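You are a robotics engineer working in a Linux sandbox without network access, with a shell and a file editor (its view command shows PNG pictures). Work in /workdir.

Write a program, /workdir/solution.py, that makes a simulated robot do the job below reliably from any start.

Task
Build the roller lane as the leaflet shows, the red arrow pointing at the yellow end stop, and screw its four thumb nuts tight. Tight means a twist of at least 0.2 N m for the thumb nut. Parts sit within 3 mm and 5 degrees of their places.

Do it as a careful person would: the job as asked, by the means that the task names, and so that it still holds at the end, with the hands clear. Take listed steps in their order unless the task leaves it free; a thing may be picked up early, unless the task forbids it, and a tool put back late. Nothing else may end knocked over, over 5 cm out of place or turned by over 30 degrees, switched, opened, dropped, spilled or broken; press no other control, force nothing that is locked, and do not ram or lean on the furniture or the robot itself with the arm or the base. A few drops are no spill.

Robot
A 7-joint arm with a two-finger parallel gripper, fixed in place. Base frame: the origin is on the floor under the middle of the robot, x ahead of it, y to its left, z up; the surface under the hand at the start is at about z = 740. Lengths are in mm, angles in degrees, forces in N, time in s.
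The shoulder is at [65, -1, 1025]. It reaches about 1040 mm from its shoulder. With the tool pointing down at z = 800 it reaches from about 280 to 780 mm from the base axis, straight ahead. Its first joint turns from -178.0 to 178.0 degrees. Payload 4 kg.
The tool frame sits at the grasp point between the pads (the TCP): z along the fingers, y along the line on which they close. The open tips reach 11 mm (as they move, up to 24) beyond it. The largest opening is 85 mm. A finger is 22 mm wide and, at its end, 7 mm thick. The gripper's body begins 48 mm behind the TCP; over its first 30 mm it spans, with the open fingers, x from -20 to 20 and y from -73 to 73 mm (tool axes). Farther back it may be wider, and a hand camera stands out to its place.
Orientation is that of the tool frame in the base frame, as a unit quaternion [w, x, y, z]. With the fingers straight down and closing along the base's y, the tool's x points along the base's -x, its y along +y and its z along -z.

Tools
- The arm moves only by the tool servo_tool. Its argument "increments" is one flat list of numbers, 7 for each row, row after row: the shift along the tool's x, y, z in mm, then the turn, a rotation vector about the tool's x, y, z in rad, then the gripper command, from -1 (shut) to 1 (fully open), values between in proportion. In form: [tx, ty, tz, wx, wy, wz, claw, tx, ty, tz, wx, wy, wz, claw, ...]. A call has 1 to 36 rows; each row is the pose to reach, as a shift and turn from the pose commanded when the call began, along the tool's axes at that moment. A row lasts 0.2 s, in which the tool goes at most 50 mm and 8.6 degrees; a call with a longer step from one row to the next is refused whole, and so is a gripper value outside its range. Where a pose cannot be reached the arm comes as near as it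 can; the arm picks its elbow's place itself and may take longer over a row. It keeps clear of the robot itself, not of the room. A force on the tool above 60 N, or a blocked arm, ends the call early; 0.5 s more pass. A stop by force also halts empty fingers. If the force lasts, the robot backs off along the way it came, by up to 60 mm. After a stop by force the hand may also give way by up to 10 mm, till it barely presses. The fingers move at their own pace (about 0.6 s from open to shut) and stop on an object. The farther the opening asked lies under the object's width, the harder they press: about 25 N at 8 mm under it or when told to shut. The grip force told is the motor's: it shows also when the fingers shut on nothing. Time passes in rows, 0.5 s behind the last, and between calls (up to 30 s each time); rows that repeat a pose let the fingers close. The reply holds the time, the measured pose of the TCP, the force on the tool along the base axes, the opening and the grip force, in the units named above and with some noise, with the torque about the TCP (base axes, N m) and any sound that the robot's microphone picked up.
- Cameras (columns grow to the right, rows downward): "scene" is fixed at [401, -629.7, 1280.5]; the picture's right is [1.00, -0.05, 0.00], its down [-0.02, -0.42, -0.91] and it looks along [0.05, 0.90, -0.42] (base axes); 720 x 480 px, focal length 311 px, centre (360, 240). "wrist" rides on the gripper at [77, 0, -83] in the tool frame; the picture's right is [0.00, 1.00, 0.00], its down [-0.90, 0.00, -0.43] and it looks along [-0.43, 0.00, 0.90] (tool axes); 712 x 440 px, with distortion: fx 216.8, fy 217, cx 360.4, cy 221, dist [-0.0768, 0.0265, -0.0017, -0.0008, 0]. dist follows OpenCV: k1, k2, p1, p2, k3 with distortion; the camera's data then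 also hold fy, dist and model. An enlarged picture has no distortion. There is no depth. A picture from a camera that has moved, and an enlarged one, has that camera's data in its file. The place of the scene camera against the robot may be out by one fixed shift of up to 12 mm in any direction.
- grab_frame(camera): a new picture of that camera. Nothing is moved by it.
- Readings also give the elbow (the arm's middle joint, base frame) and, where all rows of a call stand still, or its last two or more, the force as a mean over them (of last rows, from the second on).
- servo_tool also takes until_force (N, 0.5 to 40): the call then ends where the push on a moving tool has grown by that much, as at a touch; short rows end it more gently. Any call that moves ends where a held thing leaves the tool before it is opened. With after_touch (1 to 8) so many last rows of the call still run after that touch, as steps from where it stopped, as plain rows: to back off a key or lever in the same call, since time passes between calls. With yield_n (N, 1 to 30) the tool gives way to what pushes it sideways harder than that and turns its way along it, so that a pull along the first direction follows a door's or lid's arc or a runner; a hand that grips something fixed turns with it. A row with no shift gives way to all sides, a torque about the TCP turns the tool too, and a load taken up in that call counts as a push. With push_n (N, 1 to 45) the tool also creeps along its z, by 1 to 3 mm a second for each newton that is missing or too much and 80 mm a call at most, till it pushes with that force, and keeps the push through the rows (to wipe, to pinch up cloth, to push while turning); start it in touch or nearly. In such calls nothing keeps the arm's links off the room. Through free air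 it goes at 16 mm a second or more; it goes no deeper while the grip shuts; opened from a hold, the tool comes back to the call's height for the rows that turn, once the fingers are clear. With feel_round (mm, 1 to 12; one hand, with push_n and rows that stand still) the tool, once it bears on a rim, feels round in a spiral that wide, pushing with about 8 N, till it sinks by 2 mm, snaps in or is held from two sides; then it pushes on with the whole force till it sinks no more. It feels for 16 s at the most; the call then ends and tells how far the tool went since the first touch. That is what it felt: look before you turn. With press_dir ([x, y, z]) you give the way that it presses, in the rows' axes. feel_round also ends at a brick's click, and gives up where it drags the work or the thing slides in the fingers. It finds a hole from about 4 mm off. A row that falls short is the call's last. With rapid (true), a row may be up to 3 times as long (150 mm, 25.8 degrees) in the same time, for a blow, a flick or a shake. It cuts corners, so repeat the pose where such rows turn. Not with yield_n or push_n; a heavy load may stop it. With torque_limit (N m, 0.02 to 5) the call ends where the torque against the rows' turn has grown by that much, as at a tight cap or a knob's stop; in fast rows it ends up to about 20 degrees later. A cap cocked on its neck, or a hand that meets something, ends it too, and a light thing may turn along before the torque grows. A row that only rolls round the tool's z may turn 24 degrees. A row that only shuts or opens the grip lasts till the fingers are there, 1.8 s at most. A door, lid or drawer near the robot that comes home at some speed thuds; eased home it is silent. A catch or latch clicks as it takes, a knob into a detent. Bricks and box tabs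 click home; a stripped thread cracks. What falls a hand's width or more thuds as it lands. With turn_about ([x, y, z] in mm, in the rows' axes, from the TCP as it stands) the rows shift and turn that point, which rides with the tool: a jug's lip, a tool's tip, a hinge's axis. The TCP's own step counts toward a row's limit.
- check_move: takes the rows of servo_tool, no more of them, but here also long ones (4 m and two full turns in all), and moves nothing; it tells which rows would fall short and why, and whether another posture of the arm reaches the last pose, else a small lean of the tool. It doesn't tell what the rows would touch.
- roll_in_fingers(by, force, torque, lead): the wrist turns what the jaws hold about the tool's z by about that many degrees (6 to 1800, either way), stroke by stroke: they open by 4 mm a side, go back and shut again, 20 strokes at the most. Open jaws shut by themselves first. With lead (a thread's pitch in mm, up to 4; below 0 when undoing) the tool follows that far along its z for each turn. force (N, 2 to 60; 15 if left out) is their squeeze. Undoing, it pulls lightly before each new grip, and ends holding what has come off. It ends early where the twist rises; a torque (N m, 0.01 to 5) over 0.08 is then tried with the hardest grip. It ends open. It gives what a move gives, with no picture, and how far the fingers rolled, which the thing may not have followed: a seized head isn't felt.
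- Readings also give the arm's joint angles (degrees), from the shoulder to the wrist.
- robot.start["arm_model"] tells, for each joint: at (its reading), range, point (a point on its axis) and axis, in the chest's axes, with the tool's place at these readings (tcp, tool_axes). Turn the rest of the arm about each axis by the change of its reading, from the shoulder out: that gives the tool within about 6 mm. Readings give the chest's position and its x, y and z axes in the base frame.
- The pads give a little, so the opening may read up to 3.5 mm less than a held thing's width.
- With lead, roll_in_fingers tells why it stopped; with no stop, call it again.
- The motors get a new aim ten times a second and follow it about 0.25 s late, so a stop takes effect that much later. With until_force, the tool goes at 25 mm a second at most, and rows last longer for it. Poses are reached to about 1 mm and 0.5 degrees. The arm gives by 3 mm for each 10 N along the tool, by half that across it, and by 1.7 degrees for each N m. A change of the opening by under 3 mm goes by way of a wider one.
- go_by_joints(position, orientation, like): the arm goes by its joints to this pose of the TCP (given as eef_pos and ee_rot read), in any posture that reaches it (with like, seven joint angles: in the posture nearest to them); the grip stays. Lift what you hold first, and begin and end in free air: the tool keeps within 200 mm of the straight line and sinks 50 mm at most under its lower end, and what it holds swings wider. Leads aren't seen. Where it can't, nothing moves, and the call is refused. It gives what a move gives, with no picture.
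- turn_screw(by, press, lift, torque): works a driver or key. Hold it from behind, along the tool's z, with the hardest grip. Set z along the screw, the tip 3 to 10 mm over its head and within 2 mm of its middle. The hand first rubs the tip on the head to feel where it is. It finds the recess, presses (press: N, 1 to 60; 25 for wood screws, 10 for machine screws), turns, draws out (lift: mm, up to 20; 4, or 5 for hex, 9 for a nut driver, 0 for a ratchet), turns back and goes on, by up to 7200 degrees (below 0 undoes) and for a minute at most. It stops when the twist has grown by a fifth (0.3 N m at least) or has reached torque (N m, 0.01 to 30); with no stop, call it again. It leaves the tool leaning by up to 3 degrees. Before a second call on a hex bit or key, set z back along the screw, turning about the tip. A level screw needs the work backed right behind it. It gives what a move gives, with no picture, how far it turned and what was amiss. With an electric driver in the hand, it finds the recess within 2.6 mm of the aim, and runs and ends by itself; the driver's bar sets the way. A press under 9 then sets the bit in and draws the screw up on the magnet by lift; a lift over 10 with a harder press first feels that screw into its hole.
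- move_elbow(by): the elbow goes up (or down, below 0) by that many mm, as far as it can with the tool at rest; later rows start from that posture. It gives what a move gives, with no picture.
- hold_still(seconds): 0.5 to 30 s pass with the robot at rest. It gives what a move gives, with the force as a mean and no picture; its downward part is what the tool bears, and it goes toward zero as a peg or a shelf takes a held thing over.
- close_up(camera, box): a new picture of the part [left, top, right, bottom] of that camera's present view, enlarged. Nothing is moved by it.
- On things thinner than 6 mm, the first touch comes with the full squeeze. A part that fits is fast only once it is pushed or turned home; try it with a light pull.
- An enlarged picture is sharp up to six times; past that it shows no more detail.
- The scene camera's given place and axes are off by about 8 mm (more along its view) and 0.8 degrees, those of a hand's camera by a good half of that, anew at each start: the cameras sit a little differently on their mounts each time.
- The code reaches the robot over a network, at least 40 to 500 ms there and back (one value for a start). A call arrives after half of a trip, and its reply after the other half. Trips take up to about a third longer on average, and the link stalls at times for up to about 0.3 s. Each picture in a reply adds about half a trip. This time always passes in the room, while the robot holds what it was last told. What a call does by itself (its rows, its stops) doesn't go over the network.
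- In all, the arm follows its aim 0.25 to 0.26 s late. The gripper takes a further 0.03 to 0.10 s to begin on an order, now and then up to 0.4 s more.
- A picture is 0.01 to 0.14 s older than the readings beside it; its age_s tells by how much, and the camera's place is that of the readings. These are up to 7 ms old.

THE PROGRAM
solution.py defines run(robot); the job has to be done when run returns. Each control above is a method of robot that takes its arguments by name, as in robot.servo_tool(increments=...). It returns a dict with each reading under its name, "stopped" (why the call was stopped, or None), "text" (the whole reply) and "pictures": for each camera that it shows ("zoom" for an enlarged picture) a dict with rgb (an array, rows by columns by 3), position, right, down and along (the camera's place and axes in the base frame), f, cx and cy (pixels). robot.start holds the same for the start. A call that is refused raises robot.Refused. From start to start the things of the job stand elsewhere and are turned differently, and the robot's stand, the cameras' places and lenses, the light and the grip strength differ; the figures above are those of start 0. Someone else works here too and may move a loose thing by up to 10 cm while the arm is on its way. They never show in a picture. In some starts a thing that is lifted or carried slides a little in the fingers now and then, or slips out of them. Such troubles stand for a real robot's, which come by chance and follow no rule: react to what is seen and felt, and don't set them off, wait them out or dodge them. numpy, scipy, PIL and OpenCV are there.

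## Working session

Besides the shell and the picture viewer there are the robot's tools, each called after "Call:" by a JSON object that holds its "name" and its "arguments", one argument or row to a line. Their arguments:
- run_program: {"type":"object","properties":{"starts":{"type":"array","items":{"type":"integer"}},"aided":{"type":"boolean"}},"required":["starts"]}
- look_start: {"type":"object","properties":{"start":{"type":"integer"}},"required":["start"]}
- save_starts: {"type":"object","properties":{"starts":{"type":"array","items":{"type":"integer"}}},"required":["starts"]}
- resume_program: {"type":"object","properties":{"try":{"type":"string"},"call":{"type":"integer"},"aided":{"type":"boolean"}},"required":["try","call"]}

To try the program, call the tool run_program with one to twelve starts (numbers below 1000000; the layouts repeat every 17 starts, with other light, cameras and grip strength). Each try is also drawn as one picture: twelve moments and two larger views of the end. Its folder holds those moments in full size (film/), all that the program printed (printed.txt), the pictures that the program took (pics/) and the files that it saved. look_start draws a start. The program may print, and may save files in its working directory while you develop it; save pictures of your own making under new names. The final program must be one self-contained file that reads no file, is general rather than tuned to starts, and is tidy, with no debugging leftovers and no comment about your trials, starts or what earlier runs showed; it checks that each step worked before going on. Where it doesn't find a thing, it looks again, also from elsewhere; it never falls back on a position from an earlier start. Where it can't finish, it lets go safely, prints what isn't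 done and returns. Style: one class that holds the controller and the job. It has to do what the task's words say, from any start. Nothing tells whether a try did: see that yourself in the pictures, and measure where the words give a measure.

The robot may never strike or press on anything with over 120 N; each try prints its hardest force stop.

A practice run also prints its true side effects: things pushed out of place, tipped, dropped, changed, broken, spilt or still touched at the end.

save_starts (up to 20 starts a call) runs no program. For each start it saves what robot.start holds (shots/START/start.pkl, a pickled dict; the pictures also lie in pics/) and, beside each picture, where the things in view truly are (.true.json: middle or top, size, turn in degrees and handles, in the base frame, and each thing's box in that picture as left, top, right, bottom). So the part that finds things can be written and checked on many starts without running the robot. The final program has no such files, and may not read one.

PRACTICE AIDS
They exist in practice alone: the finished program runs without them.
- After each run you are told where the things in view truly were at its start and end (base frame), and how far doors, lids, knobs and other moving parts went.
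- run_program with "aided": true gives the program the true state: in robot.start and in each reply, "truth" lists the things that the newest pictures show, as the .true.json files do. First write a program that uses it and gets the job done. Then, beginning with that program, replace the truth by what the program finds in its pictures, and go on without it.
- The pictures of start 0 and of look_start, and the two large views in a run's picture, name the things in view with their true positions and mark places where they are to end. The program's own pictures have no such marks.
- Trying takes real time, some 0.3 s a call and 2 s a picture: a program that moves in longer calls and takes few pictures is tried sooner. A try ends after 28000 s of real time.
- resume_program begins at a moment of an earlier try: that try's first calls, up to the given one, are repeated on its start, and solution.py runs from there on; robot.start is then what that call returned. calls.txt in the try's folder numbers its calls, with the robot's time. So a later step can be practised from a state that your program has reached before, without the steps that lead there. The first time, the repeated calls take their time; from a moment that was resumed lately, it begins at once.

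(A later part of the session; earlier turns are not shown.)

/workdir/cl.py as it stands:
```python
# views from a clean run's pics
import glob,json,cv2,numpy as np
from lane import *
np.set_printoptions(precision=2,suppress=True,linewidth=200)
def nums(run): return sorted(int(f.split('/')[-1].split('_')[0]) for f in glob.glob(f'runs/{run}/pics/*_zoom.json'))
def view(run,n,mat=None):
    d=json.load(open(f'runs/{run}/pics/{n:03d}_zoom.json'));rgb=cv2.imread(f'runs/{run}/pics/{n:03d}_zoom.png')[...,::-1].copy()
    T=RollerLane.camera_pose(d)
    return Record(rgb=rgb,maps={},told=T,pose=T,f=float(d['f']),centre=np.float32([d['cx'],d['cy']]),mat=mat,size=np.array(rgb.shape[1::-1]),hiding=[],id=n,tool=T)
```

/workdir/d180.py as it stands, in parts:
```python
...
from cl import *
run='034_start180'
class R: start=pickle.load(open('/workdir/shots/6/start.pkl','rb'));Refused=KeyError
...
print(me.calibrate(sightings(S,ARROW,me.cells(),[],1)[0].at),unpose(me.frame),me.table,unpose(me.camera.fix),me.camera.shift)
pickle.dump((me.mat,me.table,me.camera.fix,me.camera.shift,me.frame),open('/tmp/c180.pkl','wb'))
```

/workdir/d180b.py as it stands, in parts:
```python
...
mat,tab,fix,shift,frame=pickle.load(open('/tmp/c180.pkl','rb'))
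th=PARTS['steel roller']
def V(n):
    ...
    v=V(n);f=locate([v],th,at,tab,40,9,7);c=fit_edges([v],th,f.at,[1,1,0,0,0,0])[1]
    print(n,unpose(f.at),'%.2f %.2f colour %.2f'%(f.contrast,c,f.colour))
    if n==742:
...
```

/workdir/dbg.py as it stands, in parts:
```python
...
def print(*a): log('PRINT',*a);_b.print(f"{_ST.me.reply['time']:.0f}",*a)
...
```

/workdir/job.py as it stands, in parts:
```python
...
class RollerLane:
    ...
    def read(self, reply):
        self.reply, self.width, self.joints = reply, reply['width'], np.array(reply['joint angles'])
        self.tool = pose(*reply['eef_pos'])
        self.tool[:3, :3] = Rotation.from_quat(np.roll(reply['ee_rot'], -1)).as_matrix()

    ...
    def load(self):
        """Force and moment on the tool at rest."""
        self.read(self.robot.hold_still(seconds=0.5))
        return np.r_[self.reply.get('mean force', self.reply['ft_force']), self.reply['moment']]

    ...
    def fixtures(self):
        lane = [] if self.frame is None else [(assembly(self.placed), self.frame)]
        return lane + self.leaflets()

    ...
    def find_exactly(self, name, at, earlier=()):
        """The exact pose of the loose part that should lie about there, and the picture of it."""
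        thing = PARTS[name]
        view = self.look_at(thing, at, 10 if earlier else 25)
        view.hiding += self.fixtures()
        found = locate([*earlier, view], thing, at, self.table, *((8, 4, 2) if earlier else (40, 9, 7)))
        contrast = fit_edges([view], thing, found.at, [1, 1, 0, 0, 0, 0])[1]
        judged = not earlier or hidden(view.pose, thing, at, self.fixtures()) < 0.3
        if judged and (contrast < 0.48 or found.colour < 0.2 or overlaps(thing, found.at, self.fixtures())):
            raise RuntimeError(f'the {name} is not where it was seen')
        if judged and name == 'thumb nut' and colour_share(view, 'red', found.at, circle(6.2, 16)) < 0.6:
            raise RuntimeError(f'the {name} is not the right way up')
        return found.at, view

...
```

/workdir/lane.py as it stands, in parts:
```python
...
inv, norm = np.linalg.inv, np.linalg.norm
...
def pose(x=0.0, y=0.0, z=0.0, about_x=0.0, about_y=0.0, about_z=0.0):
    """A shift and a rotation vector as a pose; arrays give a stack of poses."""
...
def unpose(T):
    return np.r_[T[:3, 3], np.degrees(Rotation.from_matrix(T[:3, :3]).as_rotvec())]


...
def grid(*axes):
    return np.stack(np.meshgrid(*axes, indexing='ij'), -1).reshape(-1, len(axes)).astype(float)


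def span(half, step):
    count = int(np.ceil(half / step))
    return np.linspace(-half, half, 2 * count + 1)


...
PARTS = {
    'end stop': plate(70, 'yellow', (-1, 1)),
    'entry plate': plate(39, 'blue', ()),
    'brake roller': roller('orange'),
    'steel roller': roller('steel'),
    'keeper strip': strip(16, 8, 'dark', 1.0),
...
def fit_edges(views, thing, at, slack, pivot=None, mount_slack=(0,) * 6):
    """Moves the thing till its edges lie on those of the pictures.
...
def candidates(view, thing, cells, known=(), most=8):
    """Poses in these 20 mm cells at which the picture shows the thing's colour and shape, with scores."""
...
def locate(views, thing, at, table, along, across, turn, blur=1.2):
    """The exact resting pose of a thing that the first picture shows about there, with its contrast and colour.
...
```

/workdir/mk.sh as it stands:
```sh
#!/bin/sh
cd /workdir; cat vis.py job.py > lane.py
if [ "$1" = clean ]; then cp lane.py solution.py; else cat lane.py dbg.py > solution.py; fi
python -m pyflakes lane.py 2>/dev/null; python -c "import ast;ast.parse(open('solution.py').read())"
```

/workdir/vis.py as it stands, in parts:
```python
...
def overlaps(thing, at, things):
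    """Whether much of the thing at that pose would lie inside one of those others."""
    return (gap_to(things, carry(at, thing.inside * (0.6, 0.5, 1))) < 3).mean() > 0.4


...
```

View /tmp/d.png

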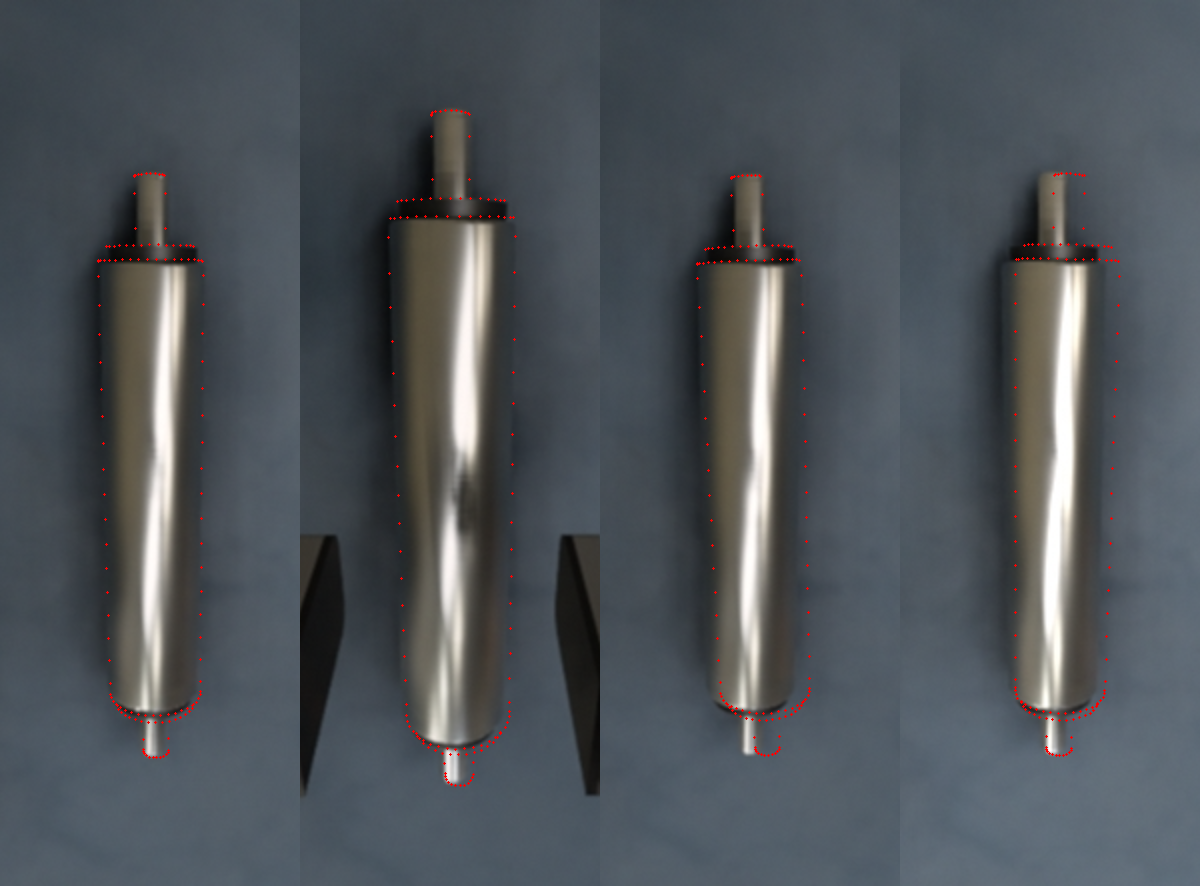

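```bash
cd /workdir; grep -h -B3 "not where it was seen" runs/0{1,2}*/log.txt 2>/dev/null | grep -v "^--" | cut -c1-170 | tail -70; grep -n "find_exactly\|locate" dbg.py
```

```text
1174 locate [669, 671] 0.38 0.50 [319.1 -12.5 739.9 0. ] moved [ 0. -0. 0. 0.]
1174 PRINT the thumb nut is not where it was seen
482 mv 3 [343.6 138.9 816.1] miss [-0.4 -1.5 0.3 -0.2 -0.3 -0. ] True F [0.0, 0.0, -0.5] [0.01, 0.04, 0.01] w 28.0 [ 9 27 -22 128 22 29 -18]
482 NEWPOS spacer [327. 191. 751.] -37.0 tilt 0
482 locate [313, 315] 0.41 0.45 [343.6 138.9 740. 0. ] moved [ 0. -0. 0. 0.] TRUE-off [-16.6 52.1 0. ] tilt 0
482 PRINT the spacer is not where it was seen
127 mv 3 [732.4 -26. 826.9] miss [-0.1 -0.9 0. -0.1 -0. 0. ] True F [-0.3, -0.6, 0.1] [0.01, 0.01, 0.0] w 32.5 [ 1 62 8 45 -8 74 57]
127 NEWPOS entry plate [662. -69. 759.] 141.0 tilt 0
127 locate [67, 69] 0.40 0.27 [732.3 -25.9 739.8 50.9] moved [-0. 0.1 0. -0.1] TRUE-off [-77.8 27.3 -0.3] tilt 0
127 PRINT the entry plate is not where it was seen
549 mv 3 [301.7 288.1 815.6] miss [-3.6 -1.6 1.2 -0.1 -0. -0.1] True F [0.4, 0.6, 0.5] [-0.05, -0.01, -0.03] w 28.0 [ 42 30 -12 118 11 32 -16]
549 NEWPOS spacer [320. 365. 751.] -2.0 tilt 0
549 locate [361, 363] 0.42 0.47 [301.7 288.1 739.6 0. ] moved [0. 0. 0. 0.] TRUE-off [18.3 76.9 0.4] tilt 0
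549 PRINT the spacer is not where it was seen
373 mv 3 [392.6 33.3 815.7] miss [ 0.6 -1.9 -0.8 -0.2 0. -0.2] True F [0.5, 0.8, 1.2] [0.0, 0.01, 0.0] w 27.9 [-12 28 -23 125 22 31 -28]
373 NEWPOS spacer [393. 86. 751.] -49.0 tilt 0
373 locate [231, 233] 0.40 0.42 [392.6 33.3 739.7 0. ] moved [0. 0. 0. 0.] TRUE-off [ 0.4 52.7 0.3] tilt 0
373 ERR the spacer is not where it was seen
1787 mv 3 [ 525. -579. 828.2] miss [ 0.1 -1.3 -0.8 -0.3 0. 0. ] True F [0.5, 0.6, -0.8] [-0.01, 0.01, -0.02] w 32.4 [-43 67 35 37 -38 73 32]
1787 NEWPOS entry plate [ 478. -539. 759.] 57.0 tilt 0
1787 locate [851, 853] 0.51 0.61 [ 529. -581.1 739.6 147.1] moved [-0.1 -0.4 0. -0.3] TRUE-off [65.6 -7.7 -0.1] tilt 0
1787 ERR the entry plate is not where it was seen
2804 PICK guide rail call 1326
2809 mv 13 [511.5 282.8 928.4] miss [-0. -1.1 1.9 -0.2 -0.1 -0.2] True F [-0.2, -0.4, 0.1] [-0.03, 0.02, -0.01] w 70.3 [ 44 37 21 79 -14 67 -18]
2809 locate [1328] 0.43 0.00 [470. 270.3 739.6 5.6] moved [ 4. -10.4 -12. 2.8] TRUE-off [-10.4 68.1 12.4] tilt 0
2809 ERR the guide rail is not where it was seen
1782 PICK spacer call 711
1790 mv 14 [374.2 296.6 880.5] miss [-0.4 -0.4 -0.4 0. 0.3 0.2] True F [-0.2, -0.4, 0.4] [-0.02, -0.01, 0.02] w 70.3 [ 58 28 20 104 -12 50 14]
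1790 locate [713] 0.64 0.00 [374.9 305.1 739.4 0. ] moved [0.8 8.5 0. 0. ] TRUE-off [ -7.9 -24.1 0.6] tilt 0
1790 ERR the spacer is not where it was seen
792 PICK thumb nut call 352
801 mv 18 [294.1 366.6 877.1] miss [ 0.5 0.3 -0. 0.1 0. -0.3] True F [0.3, -0.3, -0.6] [-0.01, -0.03, 0.02] w 70.4 [ 90 35 49 104 -31 56 18]
801 locate [354] 0.05 0.00 [288.1 363.3 739.6 0. ] moved [-6. -3.3 0. 0. ]
801 ERR the thumb nut is not where it was seen
810 mv 3 [374.7 295.4 815.6] miss [-0.6 0.1 0.8 -0.1 0.1 -0. ] True F [-0.7, -0.2, -0.6] [-0.01, 0.02, 0.01] w 28.0 [ 43 34 0 108 1 38 1]
810 NEWPOS spacer [315. 337. 751.] 136.0 tilt 0
810 locate [359, 361] 0.39 0.43 [374.7 295.4 739.6 0. ] moved [0. 0. 0. 0.] TRUE-off [-59.7 41.6 0.4] tilt 0
810 ERR the spacer is not where it was seen
898 PICK guide rail call 544
907 mv 28 [ 701.3 -245.1 919.3] miss [-0.4 -1.1 -0.3 0.2 0.3 -0. ] True F [-0.8, 0.2, 0.2] [0.01, 0.0, 0.0] w 70.3 [-15 53 20 47 -20 74 -60]
907 locate [546] 0.73 0.11 [ 695.7 -165. 752.1 92.1] moved [34. 9.6 12. 3.1]
907 PRINT the guide rail is not where it was seen
995 PICK guide rail call 583
1000 mv 6 [ 691.7 -147.6 920.8] miss [-0.1 0.5 -0.3 0.4 0. 0. ] True F [-0.7, 0.1, -0.4] [0.01, -0.03, -0.01] w 70.4 [-17 47 -17 62 23 65 89]
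1000 locate [585] 0.88 0.12 [ 696.3 -189. 740.1 92.1] moved [ 8.8 -0.2 0. 0. ]
1000 PRINT the guide rail is not where it was seen
1065 PICK guide rail call 613
1070 mv 6 [ 691.5 -141.4 920.8] miss [ 0.6 -1.9 -0.4 0. 0.1 -0.1] True F [-0.6, 0.8, 1.1] [-0.02, -0.03, 0.03] w 70.6 [-16 46 -16 64 23 64 88]
1070 locate [615] 0.86 0.10 [ 696.9 -186.3 740.1 92.1] moved [ 5.3 -0.9 0. -0. ]
1070 PRINT the guide rail is not where it was seen
1194 PICK guide rail call 670
1199 mv 6 [ 691.7 -141. 920.8] miss [ 0.3 -0.3 0.1 0.2 0.1 0.2] True F [0.1, -0.7, 0.0] [0.03, -0.01, 0.0] w 70.6 [-16 46 -16 63 23 64 88]
1199 locate [672] 0.87 0.10 [ 696.1 -187.7 740.1 92.1] moved [ 3.5 0.1 0. -0. ]
1199 PRINT the guide rail is not where it was seen
1264 PICK guide rail call 700
1269 mv 10 [ 692. -145.2 919.3] miss [-0.1 0.1 0.3 0.1 -0.1 -0.1] True F [0.1, 0.1, 0.2] [0.02, 0.01, 0.0] w 70.5 [-24 49 -22 59 16 67 96]
1269 locate [702] 0.87 0.08 [ 696.2 -187.7 740.1 92.1] moved [3.3 0. 0. 0. ]
1269 PRINT the guide rail is not where it was seen
1353 PICK guide rail call 739
1358 mv 6 [ 691.6 -143.4 920.8] miss [ 0.5 0. -0.5 0.1 -0. 0.2] True F [0.4, 0.3, 0.6] [0.01, 0.04, -0.01] w 70.6 [-16 46 -16 63 22 64 89]
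1358 locate [741] 0.88 0.09 [ 696.1 -190. 740.1 92.1] moved [ 3.6 0. 0. -0. ]
1358 PRINT the guide rail is not where it was seen
125 mv 3 [ 524. -579.6 828.1] miss [ 1.5 0.8 0.7 0. -0.1 -0. ] True F [-0.7, -0.4, -0.4] [-0.02, 0.0, -0.02] w 32.5 [-54 67 -4 34 0 70 20]
125 NEWPOS entry plate [ 583. -634. 759.] 57.0 tilt 0
125 locate [70, 72] 0.49 0.21 [ 527.8 -582. 739.5 147.8] moved [-0.1 -0.1 0. 0.2] TRUE-off [-74.4 14.6 0. ] tilt 0
125 PRINT the entry plate is not where it was seen
168 mv 3 [ 542.7 -629.4 824.3] miss [ 0.1 -0.6 -0.2 -0. -0.1 0.1] True F [0.5, 0.2, 0.2] [0.0, -0.01, -0.02] w 31.9 [-65 66 -25 46 14 48 61]
168 NEWPOS entry plate [ 634. -599. 759.] -82.0 tilt 0
168 locate [69, 71] 0.34 0.34 [ 568.8 -643.1 740. 7.4] moved [ 0.1 -0. 0. 0. ] TRUE-off [70.4 35.3 -0.5] tilt 0
168 PRINT the entry plate is not where it was seen
37:_lo=locate
38:def locate(views,thing,at,*a):
42:        log('  locate',[v.id for v in views],f'{f.contrast:.2f} {f.colour:.2f}',_u(f.at)[[0,1,2,5]],'moved',_u(inv(at)@f.at)[[0,1,2,5]],_err(name,f.at))
```

```bash
cd /workdir; cat > d180c.py <<'E'
# how would a moved part be judged: start from a wrong guess in pictures of real parts
import pickle,sys,time
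from cl import *
run='034_start180'
mat,tab,fix,shift,frame=pickle.load(open('/tmp/c180.pkl','rb'))
def V(n):
    v=view(run,n,mat);v.pose=pose(*-shift)@v.told@fix;v.tool=n;return v
rng=np.random.default_rng(0)
for n,name in ((61,'end stop'),(89,'brake roller'),(114,'brake roller'),(675,'steel roller')):
    th=PARTS[name];v=V(n)
    d=v.pose[:3,:3]@np.r_[(v.size/2-v.centre)/v.f,1];p=v.pose[:3,3]+d*(tab+14-v.pose[2,3])/d[2]
    c=candidates(v,th,p*[1,1,0]+grid(span(40,20),span(40,20),[tab]))
    if not c:print(n,name,'none');continue
    true=locate([v],th,c[0][1],tab,40,9,7);print(n,name,unpose(true.at),'%.2f %.2f'%(true.contrast,true.colour))
    for k in range(36):
        g=true.at@pose(rng.uniform(-80,80),rng.uniform(-25,25),0,0,0,rng.uniform(-15,15))
        f=locate([v],th,g,tab,40,9,7);cc=fit_edges([v],th,f.at,[1,1,0,0,0,0])[1]
        old=cc>=.48 and f.colour>=.2;new=old or cc>=.38 and f.colour>.75
        if new and not old:print('   newly accepted',unpose(inv(true.at)@f.at)[[0,1,5]],'%.2f %.2f'%(cc,f.colour))
E
time timeout 120 python d180c.py
```

```text
61 end stop [566.96 434.11 740.54   0.     0.     4.53] 0.78 0.86
89 brake roller none
114 brake roller [ 374.55 -380.42  760.54    0.      0.    102.96] 0.68 1.00
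675 steel roller [ 728.45 -340.4   754.54    0.      0.    129.14] 0.48 0.97
   newly accepted [ 0.25  4.53 -2.52] 0.42 0.95
   newly accepted [ 0.27 -1.94  1.49] 0.44 0.80
   newly accepted [0.15 3.85 0.62] 0.44 0.89
   newly accepted [ 0.24  5.51 -0.87] 0.39 0.93
   newly accepted [0.15 3.78 0.65] 0.44 0.90
   newly accepted [ 0.45  5.53 -3.36] 0.39 0.82
   newly accepted [0.17 3.84 0.74] 0.44 0.87
real	0m15.559s
user	0m15.298s
sys	0m0.460s
```

```bash
cd /workdir; python - <<'E'
s=open('job.py').read()
old="""        if judged and (contrast < 0.48 or found.colour < 0.2 or overlaps(thing, found.at, self.fixtures())):
"""
new="""        faint = contrast < (0.38 if found.colour > 0.75 else 0.48)
        if judged and (faint or found.colour < 0.2 or overlaps(thing, found.at, self.fixtures())):
"""
assert s.count(old)==1
open('job.py','w').write(s.replace(old,new))
E
./mk.sh clean; python lint.py 2>&1 | tail -5; diff final_v8.py solution.py; cp solution.py final_v9.py; cp job.py job_v9.py; cp vis.py vis_v9.py; python -c "import solution;print(solution.run)"
```

```text
[]
1198c1198,1199
<         if judged and (contrast < 0.48 or found.colour < 0.2 or overlaps(thing, found.at, self.fixtures())):
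---
>         faint = contrast < (0.38 if found.colour > 0.75 else 0.48)
>         if judged and (faint or found.colour < 0.2 or overlaps(thing, found.at, self.fixtures())):
<function run at 0x7f85541c5800>
```

Call:
{"name": "run_program", "arguments": {
  "starts": [180,184,185,186,187,188,189,190,191,192,193],
  "aided": false
}}

```text
start 180: the program ran to its end; ended at 1831 s after 809 calls; force stops 0; side effects: none; picture: runs/035_start180/film.png
truly, at the start (base frame, mm): lane frame middle [471.0, -53.0, 787.0], turned -89.0 degrees; steel roller middle [473.0, -358.0, 760.0], turned 13.0 degrees; steel roller middle [326.0, -392.0, 760.0], turned 13.0 degrees; brake roller middle [375.0, -381.0, 760.0], turned 13.0 degrees; steel roller middle [728.0, -341.0, 754.0], turned -143.0 degrees; steel roller middle [424.0, -369.0, 760.0], turned 13.0 degrees; brake roller middle [521.0, -347.0, 760.0], turned 13.0 degrees; end stop middle [568.0, 435.0, 775.0], turned 94.0 degrees; entry plate middle [406.0, -577.0, 759.0], turned 161.0 degrees; spacer middle [607.0, 168.0, 751.0], turned 111.0 degrees; spacer middle [349.0, 144.0, 751.0], turned 21.0 degrees; keeper strip middle [456.0, 221.0, 756.0], turned 2.0 degrees; guide rail middle [452.0, 321.0, 758.0], turned 2.0 degrees; spacer middle [273.0, 212.0, 751.0], turned -124.0 degrees; spacer middle [326.0, 93.0, 751.0], turned 119.0 degrees; keeper strip middle [454.0, 269.0, 756.0], turned 2.0 degrees
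truly, at the end (base frame, mm): lane frame middle [471.0, -53.0, 787.0], turned -89.0 degrees; steel roller middle [472.0, -76.0, 772.0], turned 91.0 degrees; steel roller middle [471.0, 62.0, 772.0], turned 91.0 degrees; brake roller middle [471.0, -30.0, 772.0], turned 91.0 degrees; steel roller middle [472.0, -122.0, 772.0], turned -90.0 degrees; steel roller middle [470.0, 16.0, 772.0], turned 91.0 degrees; brake roller middle [472.0, -168.0, 772.0], turned 91.0 degrees; end stop middle [474.0, -221.0, 780.0], turned 91.0 degrees; entry plate middle [469.0, 115.0, 764.0], turned -89.0 degrees; spacer middle [395.0, -197.0, 799.0], turned 21.0 degrees; keeper strip middle [549.0, -53.0, 784.0], turned -89.0 degrees; guide rail middle [549.0, -52.0, 816.0], turned -89.0 degrees; keeper strip middle [393.0, -55.0, 784.0], turned -89.0 degrees; guide rail middle [393.0, -55.0, 816.0], turned -89.0 degrees; thumb nut middle [395.0, -197.0, 830.0], turned -41.0 degrees; thumb nut middle [551.0, -195.0, 830.0], turned -37.0 degrees
a thumb nut is tight: the twist rose to 0.40 N m
a thumb nut is tight: the twist rose to 0.40 N m
a thumb nut is tight: the twist rose to 0.40 N m
a thumb nut is tight: the twist rose to 0.40 N m
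The lane is built and its four nuts are tight.

start 184: the program ran to its end; ended at 1634 s after 922 calls; force stops 0; side effects: none; picture: runs/035_start184/film.png
truly, at the start (base frame, mm): lane frame middle [453.0, -119.0, 787.0], turned -91.0 degrees; steel roller middle [489.0, -415.0, 760.0], turned 6.0 degrees; steel roller middle [340.0, -432.0, 760.0], turned 6.0 degrees; brake roller middle [389.0, -426.0, 760.0], turned 6.0 degrees; steel roller middle [588.0, -405.0, 760.0], turned 6.0 degrees; steel roller middle [439.0, -421.0, 760.0], turned 6.0 degrees; brake roller middle [539.0, -410.0, 760.0], turned 6.0 degrees; end stop middle [395.0, 377.0, 775.0], turned -89.0 degrees; entry plate middle [455.0, -679.0, 759.0], turned 121.0 degrees; spacer middle [597.0, 81.0, 751.0], turned -124.0 degrees; spacer middle [318.0, -236.0, 751.0], turned 90.0 degrees; keeper strip middle [433.0, 161.0, 756.0], turned 0.0 degrees; guide rail middle [493.0, 459.0, 746.0], turned 169.0 degrees; spacer middle [603.0, 27.0, 751.0], turned 49.0 degrees; spacer middle [609.0, -211.0, 751.0], turned 111.0 degrees; keeper strip middle [434.0, 209.0, 756.0], turned 0.0 degrees
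truly, at the end (base frame, mm): lane frame middle [453.0, -118.0, 787.0], turned -91.0 degrees; steel roller middle [454.0, -188.0, 772.0], turned 89.0 degrees; steel roller middle [456.0, -3.0, 772.0], turned 89.0 degrees; brake roller middle [452.0, -95.0, 772.0], turned 89.0 degrees; steel roller middle [456.0, -49.0, 772.0], turned 89.0 degrees; steel roller middle [455.0, -141.0, 772.0], turned 89.0 degrees; brake roller middle [452.0, -234.0, 772.0], turned 89.0 degrees; end stop middle [450.0, -286.0, 780.0], turned -91.0 degrees; entry plate middle [457.0, 49.0, 764.0], turned -91.0 degrees; keeper strip middle [530.0, -120.0, 784.0], turned -91.0 degrees; guide rail middle [375.0, -116.0, 816.0], turned 89.0 degrees; spacer middle [528.0, -262.0, 799.0], turned 77.0 degrees; spacer middle [373.0, -260.0, 799.0], turned 85.0 degrees; keeper strip middle [376.0, -118.0, 784.0], turned -91.0 degrees; guide rail middle [532.0, -120.0, 816.0], turned -91.0 degrees; thumb nut middle [373.0, -260.0, 830.0], turned 169.0 degrees
the keeper strip slipped out of the fingers
the spacer slipped out of the fingers
a thumb nut is tight: the twist rose to 0.40 N m
a thumb nut is tight: the twist rose to 0.40 N m
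a thumb nut is tight: the twist rose to 0.40 N m
a thumb nut is tight: the twist rose to 0.40 N m
The lane is built and its four nuts are tight.

start 185: the program ran to its end; ended at 1844 s after 860 calls; force stops 0; side effects: none; picture: runs/035_start185/film.png
truly, at the start (base frame, mm): lane frame middle [457.0, 6.0, 787.0], turned -88.0 degrees; steel roller middle [550.0, -351.0, 760.0], turned 5.0 degrees; steel roller middle [400.0, -364.0, 760.0], turned 5.0 degrees; brake roller middle [450.0, -360.0, 760.0], turned 5.0 degrees; steel roller middle [649.0, -343.0, 760.0], turned 5.0 degrees; steel roller middle [500.0, -356.0, 760.0], turned 5.0 degrees; brake roller middle [600.0, -347.0, 760.0], turned 5.0 degrees; end stop middle [410.0, 535.0, 775.0], turned -112.0 degrees; entry plate middle [517.0, -533.0, 759.0], turned -54.0 degrees; spacer middle [639.0, 52.0, 751.0], turned -169.0 degrees; spacer middle [302.0, 289.0, 751.0], turned -9.0 degrees; keeper strip middle [488.0, 242.0, 756.0], turned -8.0 degrees; guide rail middle [502.0, 341.0, 758.0], turned -8.0 degrees; spacer middle [303.0, 192.0, 751.0], turned 19.0 degrees; spacer middle [325.0, 103.0, 751.0], turned -178.0 degrees; keeper strip middle [495.0, 290.0, 756.0], turned -8.0 degrees
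truly, at the end (base frame, mm): lane frame middle [458.0, 5.0, 787.0], turned -88.0 degrees; steel roller middle [462.0, -64.0, 772.0], turned 92.0 degrees; steel roller middle [456.0, 121.0, 772.0], turned 92.0 degrees; brake roller middle [458.0, 28.0, 772.0], turned 92.0 degrees; steel roller middle [456.0, 75.0, 772.0], turned 92.0 degrees; steel roller middle [460.0, -17.0, 772.0], turned 92.0 degrees; brake roller middle [461.0, -110.0, 772.0], turned 92.0 degrees; end stop middle [463.0, -162.0, 780.0], turned -88.0 degrees; entry plate middle [453.0, 173.0, 764.0], turned -88.0 degrees; spacer middle [384.0, -140.0, 799.0], turned 103.0 degrees; keeper strip middle [535.0, 7.0, 784.0], turned -88.0 degrees; guide rail middle [536.0, 7.0, 816.0], turned -88.0 degrees; keeper strip middle [380.0, 3.0, 784.0], turned -88.0 degrees; guide rail middle [380.0, 3.0, 816.0], turned -89.0 degrees; thumb nut middle [384.0, -140.0, 830.0], turned 140.0 degrees; thumb nut middle [376.0, 146.0, 830.0], turned 13.0 degrees
a thumb nut is tight: the twist rose to 0.40 N m
a thumb nut is tight: the twist rose to 0.40 N m
a thumb nut is tight: the twist rose to 0.40 N m
a thumb nut is tight: the twist rose to 0.40 N m
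The lane is built and its four nuts are tight.

start 186: the program ran to its end; ended at 2076 s after 1076 calls; force stops 0; side effects: none; picture: runs/035_start186/film.png
truly, at the start (base frame, mm): lane frame middle [415.0, 390.0, 787.0], turned -35.0 degrees; steel roller middle [690.0, 218.0, 760.0], turned 46.0 degrees; steel roller middle [585.0, 111.0, 760.0], turned 46.0 degrees; brake roller middle [620.0, 147.0, 760.0], turned 46.0 degrees; steel roller middle [760.0, 289.0, 760.0], turned 46.0 degrees; steel roller middle [655.0, 182.0, 760.0], turned 46.0 degrees; brake roller middle [725.0, 254.0, 760.0], turned 46.0 degrees; end stop middle [-25.0, 744.0, 775.0], turned -166.0 degrees; entry plate middle [760.0, -5.0, 759.0], turned -141.0 degrees; spacer middle [129.0, 432.0, 751.0], turned -71.0 degrees; spacer middle [218.0, 513.0, 751.0], turned 32.0 degrees; keeper strip middle [228.0, 614.0, 756.0], turned 45.0 degrees; guide rail middle [158.0, 685.0, 758.0], turned 45.0 degrees; spacer middle [259.0, 570.0, 751.0], turned -44.0 degrees; spacer middle [167.0, 466.0, 751.0], turned 177.0 degrees; keeper strip middle [194.0, 648.0, 756.0], turned 45.0 degrees
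truly, at the end (base frame, mm): lane frame middle [415.0, 391.0, 787.0], turned -35.0 degrees; steel roller middle [434.0, 379.0, 772.0], turned 145.0 degrees; steel roller middle [321.0, 458.0, 772.0], turned 145.0 degrees; brake roller middle [396.0, 405.0, 772.0], turned 145.0 degrees; steel roller middle [472.0, 351.0, 772.0], turned 145.0 degrees; steel roller middle [360.0, 431.0, 772.0], turned 145.0 degrees; brake roller middle [510.0, 326.0, 772.0], turned 145.0 degrees; end stop middle [552.0, 294.0, 780.0], turned 145.0 degrees; entry plate middle [277.0, 488.0, 764.0], turned -35.0 degrees; spacer middle [344.0, 536.0, 799.0], turned -57.0 degrees; keeper strip middle [460.0, 454.0, 784.0], turned -35.0 degrees; guide rail middle [460.0, 454.0, 816.0], turned -35.0 degrees; spacer middle [486.0, 244.0, 799.0], turned -109.0 degrees; spacer middle [577.0, 371.0, 799.0], turned 154.0 degrees; keeper strip middle [370.0, 327.0, 784.0], turned -35.0 degrees; guide rail middle [370.0, 326.0, 816.0], turned -36.0 degrees
the keeper strip does not go in
the spacer is not where it was seen
the guide rail slipped out of the fingers
a thumb nut is tight: the twist rose to 0.25 N m
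a thumb nut is tight: the twist rose to 0.25 N m
a thumb nut is tight: the twist rose to 0.25 N m
a thumb nut is tight: the twist rose to 0.40 N m
The lane is built and its four nuts are tight.

start 187: the program ran to its end; ended at 1681 s after 852 calls; force stops 0; side effects: none; picture: runs/035_start187/film.png
truly, at the start (base frame, mm): lane frame middle [535.0, 310.0, 787.0], turned -62.0 degrees; steel roller middle [772.0, 110.0, 760.0], turned 43.0 degrees; steel roller middle [661.0, 8.0, 760.0], turned 43.0 degrees; brake roller middle [698.0, 42.0, 760.0], turned 43.0 degrees; steel roller middle [845.0, 177.0, 760.0], turned 43.0 degrees; steel roller middle [735.0, 76.0, 760.0], turned 43.0 degrees; brake roller middle [809.0, 144.0, 760.0], turned 43.0 degrees; end stop middle [97.0, 635.0, 775.0], turned 117.0 degrees; entry plate middle [880.0, -67.0, 759.0], turned -140.0 degrees; spacer middle [368.0, 161.0, 751.0], turned 170.0 degrees; spacer middle [207.0, 356.0, 751.0], turned 175.0 degrees; keeper strip middle [326.0, 510.0, 756.0], turned 41.0 degrees; guide rail middle [260.0, 585.0, 758.0], turned 41.0 degrees; spacer middle [467.0, 58.0, 751.0], turned -49.0 degrees; spacer middle [371.0, 213.0, 751.0], turned 6.0 degrees; keeper strip middle [294.0, 546.0, 756.0], turned 41.0 degrees
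truly, at the end (base frame, mm): lane frame middle [535.0, 309.0, 787.0], turned -62.0 degrees; steel roller middle [547.0, 291.0, 772.0], turned 118.0 degrees; steel roller middle [482.0, 412.0, 772.0], turned 118.0 degrees; brake roller middle [524.0, 330.0, 772.0], turned 118.0 degrees; steel roller middle [568.0, 249.0, 772.0], turned 118.0 degrees; steel roller middle [504.0, 371.0, 772.0], turned 118.0 degrees; brake roller middle [589.0, 208.0, 772.0], turned 118.0 degrees; end stop middle [614.0, 162.0, 780.0], turned 118.0 degrees; entry plate middle [457.0, 457.0, 764.0], turned -62.0 degrees; spacer middle [537.0, 472.0, 799.0], turned -162.0 degrees; spacer middle [671.0, 219.0, 799.0], turned 172.0 degrees; keeper strip middle [604.0, 347.0, 784.0], turned 118.0 degrees; guide rail middle [604.0, 345.0, 816.0], turned 118.0 degrees; guide rail middle [466.0, 273.0, 816.0], turned 118.0 degrees; thumb nut middle [537.0, 472.0, 830.0], turned -66.0 degrees; thumb nut middle [671.0, 219.0, 830.0], turned -144.0 degrees
the entry plate is not where it was seen
a thumb nut is tight: the twist rose to 0.40 N m
a thumb nut is tight: the twist rose to 0.40 N m
a thumb nut is tight: the twist rose to 0.40 N m
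a thumb nut is tight: the twist rose to 0.40 N m
The lane is built and its four nuts are tight.

start 188: the program ran to its end; ended at 1825 s after 851 calls; force stops 0; side effects: none; picture: runs/035_start188/film.png
truly, at the start (base frame, mm): lane frame middle [518.0, -65.0, 787.0], turned 88.0 degrees; steel roller middle [576.0, -391.0, 760.0], turned -15.0 degrees; steel roller middle [431.0, -353.0, 760.0], turned -15.0 degrees; brake roller middle [479.0, -366.0, 760.0], turned -15.0 degrees; steel roller middle [672.0, -416.0, 760.0], turned -15.0 degrees; steel roller middle [527.0, -379.0, 760.0], turned -15.0 degrees; brake roller middle [624.0, -404.0, 760.0], turned -15.0 degrees; end stop middle [428.0, 517.0, 775.0], turned 124.0 degrees; entry plate middle [528.0, -582.0, 759.0], turned 57.0 degrees; spacer middle [283.0, 63.0, 751.0], turned -82.0 degrees; spacer middle [280.0, -93.0, 751.0], turned 113.0 degrees; keeper strip middle [470.0, 180.0, 756.0], turned 3.0 degrees; guide rail middle [466.0, 280.0, 758.0], turned 3.0 degrees; spacer middle [393.0, 34.0, 751.0], turned -50.0 degrees; spacer middle [385.0, 76.0, 751.0], turned -116.0 degrees; keeper strip middle [468.0, 228.0, 756.0], turned 3.0 degrees
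truly, at the end (base frame, mm): lane frame middle [523.0, -68.0, 787.0], turned 90.0 degrees; steel roller middle [523.0, -44.0, 772.0], turned 90.0 degrees; steel roller middle [521.0, -183.0, 772.0], turned 90.0 degrees; brake roller middle [522.0, -91.0, 772.0], turned 90.0 degrees; steel roller middle [525.0, 1.0, 772.0], turned 90.0 degrees; steel roller middle [521.0, -137.0, 772.0], turned 90.0 degrees; brake roller middle [524.0, 47.0, 772.0], turned 90.0 degrees; end stop middle [524.0, 99.0, 780.0], turned 90.0 degrees; entry plate middle [522.0, -235.0, 764.0], turned 90.0 degrees; spacer middle [600.0, -211.0, 799.0], turned -118.0 degrees; spacer middle [602.0, 75.0, 799.0], turned 52.0 degrees; keeper strip middle [445.0, -68.0, 784.0], turned -90.0 degrees; guide rail middle [445.0, -68.0, 816.0], turned -90.0 degrees; spacer middle [444.0, -211.0, 799.0], turned -147.0 degrees; keeper strip middle [600.0, -68.0, 784.0], turned -90.0 degrees; guide rail middle [601.0, -68.0, 816.0], turned -90.0 degrees
a thumb nut is tight: the twist rose to 0.40 N m
a thumb nut is tight: the twist rose to 0.40 N m
a thumb nut is tight: the twist rose to 0.40 N m
a thumb nut is tight: the twist rose to 0.40 N m
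The lane is built and its four nuts are tight.

start 189: the program ran to its end; ended at 1732 s after 898 calls; force stops 0; side effects: none; picture: runs/035_start189/film.png
truly, at the start (base frame, mm): lane frame middle [487.0, -184.0, 787.0], turned -82.0 degrees; steel roller middle [491.0, -518.0, 760.0], turned 1.0 degrees; steel roller middle [341.0, -521.0, 760.0], turned 1.0 degrees; brake roller middle [391.0, -520.0, 760.0], turned 1.0 degrees; steel roller middle [591.0, -516.0, 760.0], turned 1.0 degrees; steel roller middle [441.0, -519.0, 760.0], turned 1.0 degrees; brake roller middle [541.0, -517.0, 760.0], turned 1.0 degrees; end stop middle [468.0, 321.0, 775.0], turned -59.0 degrees; entry plate middle [364.0, -716.0, 759.0], turned 48.0 degrees; spacer middle [331.0, -199.0, 751.0], turned 0.0 degrees; spacer middle [314.0, 34.0, 751.0], turned 77.0 degrees; keeper strip middle [527.0, 72.0, 756.0], turned -2.0 degrees; guide rail middle [530.0, 172.0, 758.0], turned -2.0 degrees; spacer middle [344.0, 140.0, 751.0], turned -37.0 degrees; spacer middle [310.0, -64.0, 751.0], turned 69.0 degrees; keeper strip middle [529.0, 120.0, 756.0], turned -2.0 degrees
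truly, at the end (base frame, mm): lane frame middle [487.0, -184.0, 787.0], turned -82.0 degrees; steel roller middle [493.0, -206.0, 772.0], turned 98.0 degrees; steel roller middle [472.0, -70.0, 772.0], turned 99.0 degrees; brake roller middle [484.0, -161.0, 772.0], turned 98.0 degrees; steel roller middle [499.0, -252.0, 772.0], turned 99.0 degrees; steel roller middle [479.0, -115.0, 772.0], turned 98.0 degrees; brake roller middle [505.0, -298.0, 772.0], turned 98.0 degrees; end stop middle [512.0, -349.0, 780.0], turned -82.0 degrees; entry plate middle [462.0, -18.0, 764.0], turned 98.0 degrees; spacer middle [586.0, -314.0, 799.0], turned -52.0 degrees; spacer middle [431.0, -337.0, 799.0], turned 26.0 degrees; keeper strip middle [565.0, -172.0, 784.0], turned -82.0 degrees; guide rail middle [565.0, -173.0, 816.0], turned -82.0 degrees; spacer middle [543.0, -31.0, 799.0], turned -59.0 degrees; keeper strip middle [411.0, -195.0, 784.0], turned -82.0 degrees; guide rail middle [410.0, -195.0, 816.0], turned -82.0 degrees
the steel roller slipped out of the fingers
a thumb nut is tight: the twist rose to 0.40 N m
a thumb nut is tight: the twist rose to 0.40 N m
a thumb nut is tight: the twist rose to 0.40 N m
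a thumb nut is tight: the twist rose to 0.40 N m
The lane is built and its four nuts are tight.

start 190: the program ran to its end; ended at 1589 s after 836 calls; force stops 0; side effects: none; picture: runs/035_start190/film.png
truly, at the start (base frame, mm): lane frame middle [463.0, -169.0, 787.0], turned 89.0 degrees; steel roller middle [494.0, -490.0, 760.0], turned -7.0 degrees; steel roller middle [345.0, -471.0, 760.0], turned -7.0 degrees; brake roller middle [395.0, -477.0, 760.0], turned -7.0 degrees; steel roller middle [750.0, -463.0, 754.0], turned 20.0 degrees; steel roller middle [444.0, -484.0, 760.0], turned -7.0 degrees; brake roller middle [544.0, -496.0, 760.0], turned -7.0 degrees; end stop middle [381.0, 367.0, 775.0], turned 101.0 degrees; entry plate middle [569.0, -643.0, 759.0], turned -83.0 degrees; spacer middle [273.0, -44.0, 751.0], turned 64.0 degrees; spacer middle [320.0, 171.0, 751.0], turned 104.0 degrees; keeper strip middle [511.0, 115.0, 756.0], turned 6.0 degrees; guide rail middle [500.0, 215.0, 758.0], turned 6.0 degrees; spacer middle [303.0, -1.0, 751.0], turned -154.0 degrees; spacer middle [636.0, -58.0, 751.0], turned 77.0 degrees; keeper strip middle [506.0, 163.0, 756.0], turned 6.0 degrees
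truly, at the end (base frame, mm): lane frame middle [463.0, -169.0, 787.0], turned 89.0 degrees; steel roller middle [466.0, -147.0, 772.0], turned 89.0 degrees; steel roller middle [461.0, -284.0, 772.0], turned 89.0 degrees; brake roller middle [462.0, -192.0, 772.0], turned 89.0 degrees; steel roller middle [465.0, -100.0, 772.0], turned -91.0 degrees; steel roller middle [461.0, -239.0, 772.0], turned 89.0 degrees; brake roller middle [465.0, -54.0, 772.0], turned 89.0 degrees; end stop middle [466.0, -2.0, 780.0], turned 89.0 degrees; entry plate middle [460.0, -337.0, 764.0], turned -91.0 degrees; spacer middle [389.0, -24.0, 799.0], turned 122.0 degrees; spacer middle [382.0, -310.0, 799.0], turned -17.0 degrees; keeper strip middle [386.0, -168.0, 784.0], turned -91.0 degrees; guide rail middle [385.0, -168.0, 816.0], turned -91.0 degrees; spacer middle [538.0, -314.0, 799.0], turned 175.0 degrees; spacer middle [545.0, -29.0, 799.0], turned 45.0 degrees; keeper strip middle [541.0, -172.0, 784.0], turned -91.0 degrees
a thumb nut is tight: the twist rose to 0.40 N m
a thumb nut is tight: the twist rose to 0.40 N m
a thumb nut is tight: the twist rose to 0.40 N m
a thumb nut is tight: the twist rose to 0.40 N m
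The lane is built and its four nuts are tight.

start 191: the program ran to its end; ended at 384 s after 254 calls; force stops 0; side effects: none; picture: runs/035_start191/film.png
truly, at the start (base frame, mm): lane frame middle [463.0, 15.0, 787.0], turned -89.0 degrees; steel roller middle [565.0, -336.0, 760.0], turned -17.0 degrees; steel roller middle [422.0, -291.0, 760.0], turned -17.0 degrees; brake roller middle [470.0, -306.0, 760.0], turned -17.0 degrees; steel roller middle [661.0, -365.0, 760.0], turned -17.0 degrees; steel roller middle [518.0, -321.0, 760.0], turned -17.0 degrees; brake roller middle [613.0, -350.0, 760.0], turned -17.0 degrees; end stop middle [401.0, 476.0, 775.0], turned 75.0 degrees; entry plate middle [442.0, -503.0, 759.0], turned 88.0 degrees; spacer middle [589.0, -21.0, 751.0], turned 49.0 degrees; spacer middle [346.0, -136.0, 751.0], turned 16.0 degrees; keeper strip middle [481.0, 239.0, 756.0], turned 2.0 degrees; guide rail middle [478.0, 339.0, 758.0], turned 2.0 degrees; spacer middle [319.0, 152.0, 751.0], turned -139.0 degrees; spacer middle [306.0, 97.0, 751.0], turned -49.0 degrees; keeper strip middle [480.0, 287.0, 756.0], turned 2.0 degrees
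truly, at the end (base frame, mm): lane frame middle [463.0, 15.0, 787.0], turned -89.0 degrees; steel roller middle [565.0, -336.0, 760.0], turned -17.0 degrees; steel roller middle [422.0, -291.0, 760.0], turned -17.0 degrees; brake roller middle [470.0, -306.0, 760.0], turned -17.0 degrees; steel roller middle [661.0, -365.0, 760.0], turned -17.0 degrees; steel roller middle [518.0, -321.0, 760.0], turned -17.0 degrees; brake roller middle [613.0, -350.0, 760.0], turned -17.0 degrees; end stop middle [401.0, 476.0, 775.0], turned 75.0 degrees; entry plate middle [442.0, -503.0, 759.0], turned 88.0 degrees; spacer middle [589.0, -21.0, 751.0], turned 49.0 degrees; spacer middle [346.0, -136.0, 751.0], turned 16.0 degrees; keeper strip middle [481.0, 239.0, 756.0], turned 2.0 degrees; guide rail middle [478.0, 339.0, 758.0], turned 2.0 degrees; spacer middle [319.0, 152.0, 751.0], turned -139.0 degrees; spacer middle [306.0, 97.0, 751.0], turned -49.0 degrees; keeper strip middle [480.0, 287.0, 756.0], turned 2.0 degrees
Not done: the frame was not found, which leaves out: end stop, entry plate, brake roller, brake roller, steel roller, steel roller, steel roller, steel roller, keeper strip, keeper strip, spacer, spacer, spacer, spacer, guide rail, guide rail, thumb nut, thumb nut, thumb nut, thumb nut.

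start 192: the program ran to its end; ended at 2251 s after 1030 calls; force stops 0; side effects: none; picture: runs/035_start192/film.png
truly, at the start (base frame, mm): lane frame middle [464.0, 252.0, 787.0], turned -45.0 degrees; steel roller middle [711.0, 66.0, 760.0], turned 57.0 degrees; steel roller middle [595.0, -130.0, 754.0], turned -134.0 degrees; brake roller middle [658.0, -18.0, 760.0], turned 57.0 degrees; steel roller middle [765.0, 150.0, 760.0], turned 57.0 degrees; steel roller middle [684.0, 24.0, 760.0], turned 57.0 degrees; brake roller middle [738.0, 108.0, 760.0], turned 57.0 degrees; end stop middle [159.0, 615.0, 775.0], turned -37.0 degrees; entry plate middle [894.0, -57.0, 759.0], turned -49.0 degrees; spacer middle [6.0, 512.0, 751.0], turned 104.0 degrees; spacer middle [514.0, 451.0, 751.0], turned 35.0 degrees; keeper strip middle [301.0, 444.0, 756.0], turned 45.0 degrees; guide rail middle [207.0, 485.0, 758.0], turned 44.0 degrees; spacer middle [549.0, 341.0, 751.0], turned -49.0 degrees; spacer middle [663.0, 258.0, 751.0], turned -157.0 degrees; keeper strip middle [267.0, 478.0, 756.0], turned 45.0 degrees
truly, at the end (base frame, mm): lane frame middle [465.0, 252.0, 787.0], turned -45.0 degrees; steel roller middle [482.0, 238.0, 772.0], turned 135.0 degrees; steel roller middle [512.0, 203.0, 772.0], turned -45.0 degrees; brake roller middle [448.0, 269.0, 772.0], turned 135.0 degrees; steel roller middle [385.0, 336.0, 772.0], turned 135.0 degrees; steel roller middle [416.0, 301.0, 772.0], turned 135.0 degrees; brake roller middle [547.0, 172.0, 772.0], turned 135.0 degrees; end stop middle [584.0, 136.0, 780.0], turned -45.0 degrees; entry plate middle [345.0, 371.0, 764.0], turned 135.0 degrees; spacer middle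 [418.0, 408.0, 799.0], turned 60.0 degrees; keeper strip middle [519.0, 308.0, 784.0], turned -45.0 degrees; guide rail middle [519.0, 308.0, 816.0], turned -45.0 degrees; spacer middle [620.0, 206.0, 799.0], turned -38.0 degrees; spacer middle [511.0, 96.0, 799.0], turned -177.0 degrees; keeper strip middle [410.0, 197.0, 784.0], turned -45.0 degrees; guide rail middle [409.0, 197.0, 816.0], turned -45.0 degrees
a thumb nut is tight: the twist rose to 0.25 N m
a thumb nut is tight: the twist rose to 0.25 N m
a thumb nut is tight: the twist rose to 0.25 N m
a thumb nut is tight: the twist rose to 0.25 N m
The lane is built and its four nuts are tight.

start 193: the program ran to its end; ended at 1571 s after 873 calls; force stops 0; side effects: none; picture: runs/035_start193/film.png
truly, at the start (base frame, mm): lane frame middle [477.0, 367.0, 787.0], turned -44.0 degrees; steel roller middle [705.0, 189.0, 760.0], turned 45.0 degrees; steel roller middle [598.0, 82.0, 760.0], turned 45.0 degrees; brake roller middle [634.0, 118.0, 760.0], turned 45.0 degrees; steel roller middle [775.0, 259.0, 760.0], turned 45.0 degrees; steel roller middle [669.0, 153.0, 760.0], turned 45.0 degrees; brake roller middle [740.0, 224.0, 760.0], turned 45.0 degrees; end stop middle [-1.0, 696.0, 775.0], turned -152.0 degrees; entry plate middle [868.0, 67.0, 759.0], turned -156.0 degrees; spacer middle [327.0, 274.0, 751.0], turned -121.0 degrees; spacer middle [374.0, 296.0, 751.0], turned 138.0 degrees; keeper strip middle [273.0, 583.0, 756.0], turned 44.0 degrees; guide rail middle [548.0, 498.0, 746.0], turned -46.0 degrees; spacer middle [240.0, 422.0, 751.0], turned 150.0 degrees; spacer middle [416.0, 664.0, 751.0], turned 107.0 degrees; keeper strip middle [240.0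, 618.0, 756.0], turned 44.0 degrees
truly, at the end (base frame, mm): lane frame middle [477.0, 367.0, 787.0], turned -44.0 degrees; steel roller middle [494.0, 352.0, 772.0], turned 136.0 degrees; steel roller middle [396.0, 449.0, 772.0], turned 136.0 degrees; brake roller middle [460.0, 382.0, 772.0], turned 135.0 degrees; steel roller middle [527.0, 319.0, 772.0], turned 136.0 degrees; steel roller middle [428.0, 416.0, 772.0], turned 135.0 degrees; brake roller middle [559.0, 287.0, 772.0], turned 136.0 degrees; end stop middle [597.0, 251.0, 780.0], turned 136.0 degrees; entry plate middle [358.0, 486.0, 764.0], turned -44.0 degrees; spacer middle [429.0, 523.0, 799.0], turned -105.0 degrees; spacer middle [633.0, 323.0, 799.0], turned 154.0 degrees; keeper strip middle [532.0, 422.0, 784.0], turned -44.0 degrees; guide rail middle [532.0, 424.0, 816.0], turned -44.0 degrees; spacer middle [525.0, 212.0, 799.0], turned 62.0 degrees; keeper strip middle [423.0, 311.0, 784.0], turned -44.0 degrees; guide rail middle [422.0, 311.0, 816.0], turned -45.0 degrees
the steel roller slipped out of the fingers
the steel roller slipped out of the fingers
a thumb nut is tight: the twist rose to 0.40 N m
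a thumb nut is tight: the twist rose to 0.40 N m
a thumb nut is tight: the twist rose to 0.40 N m
a thumb nut is tight: the twist rose to 0.40 N m
The lane is built and its four nuts are tight.
```

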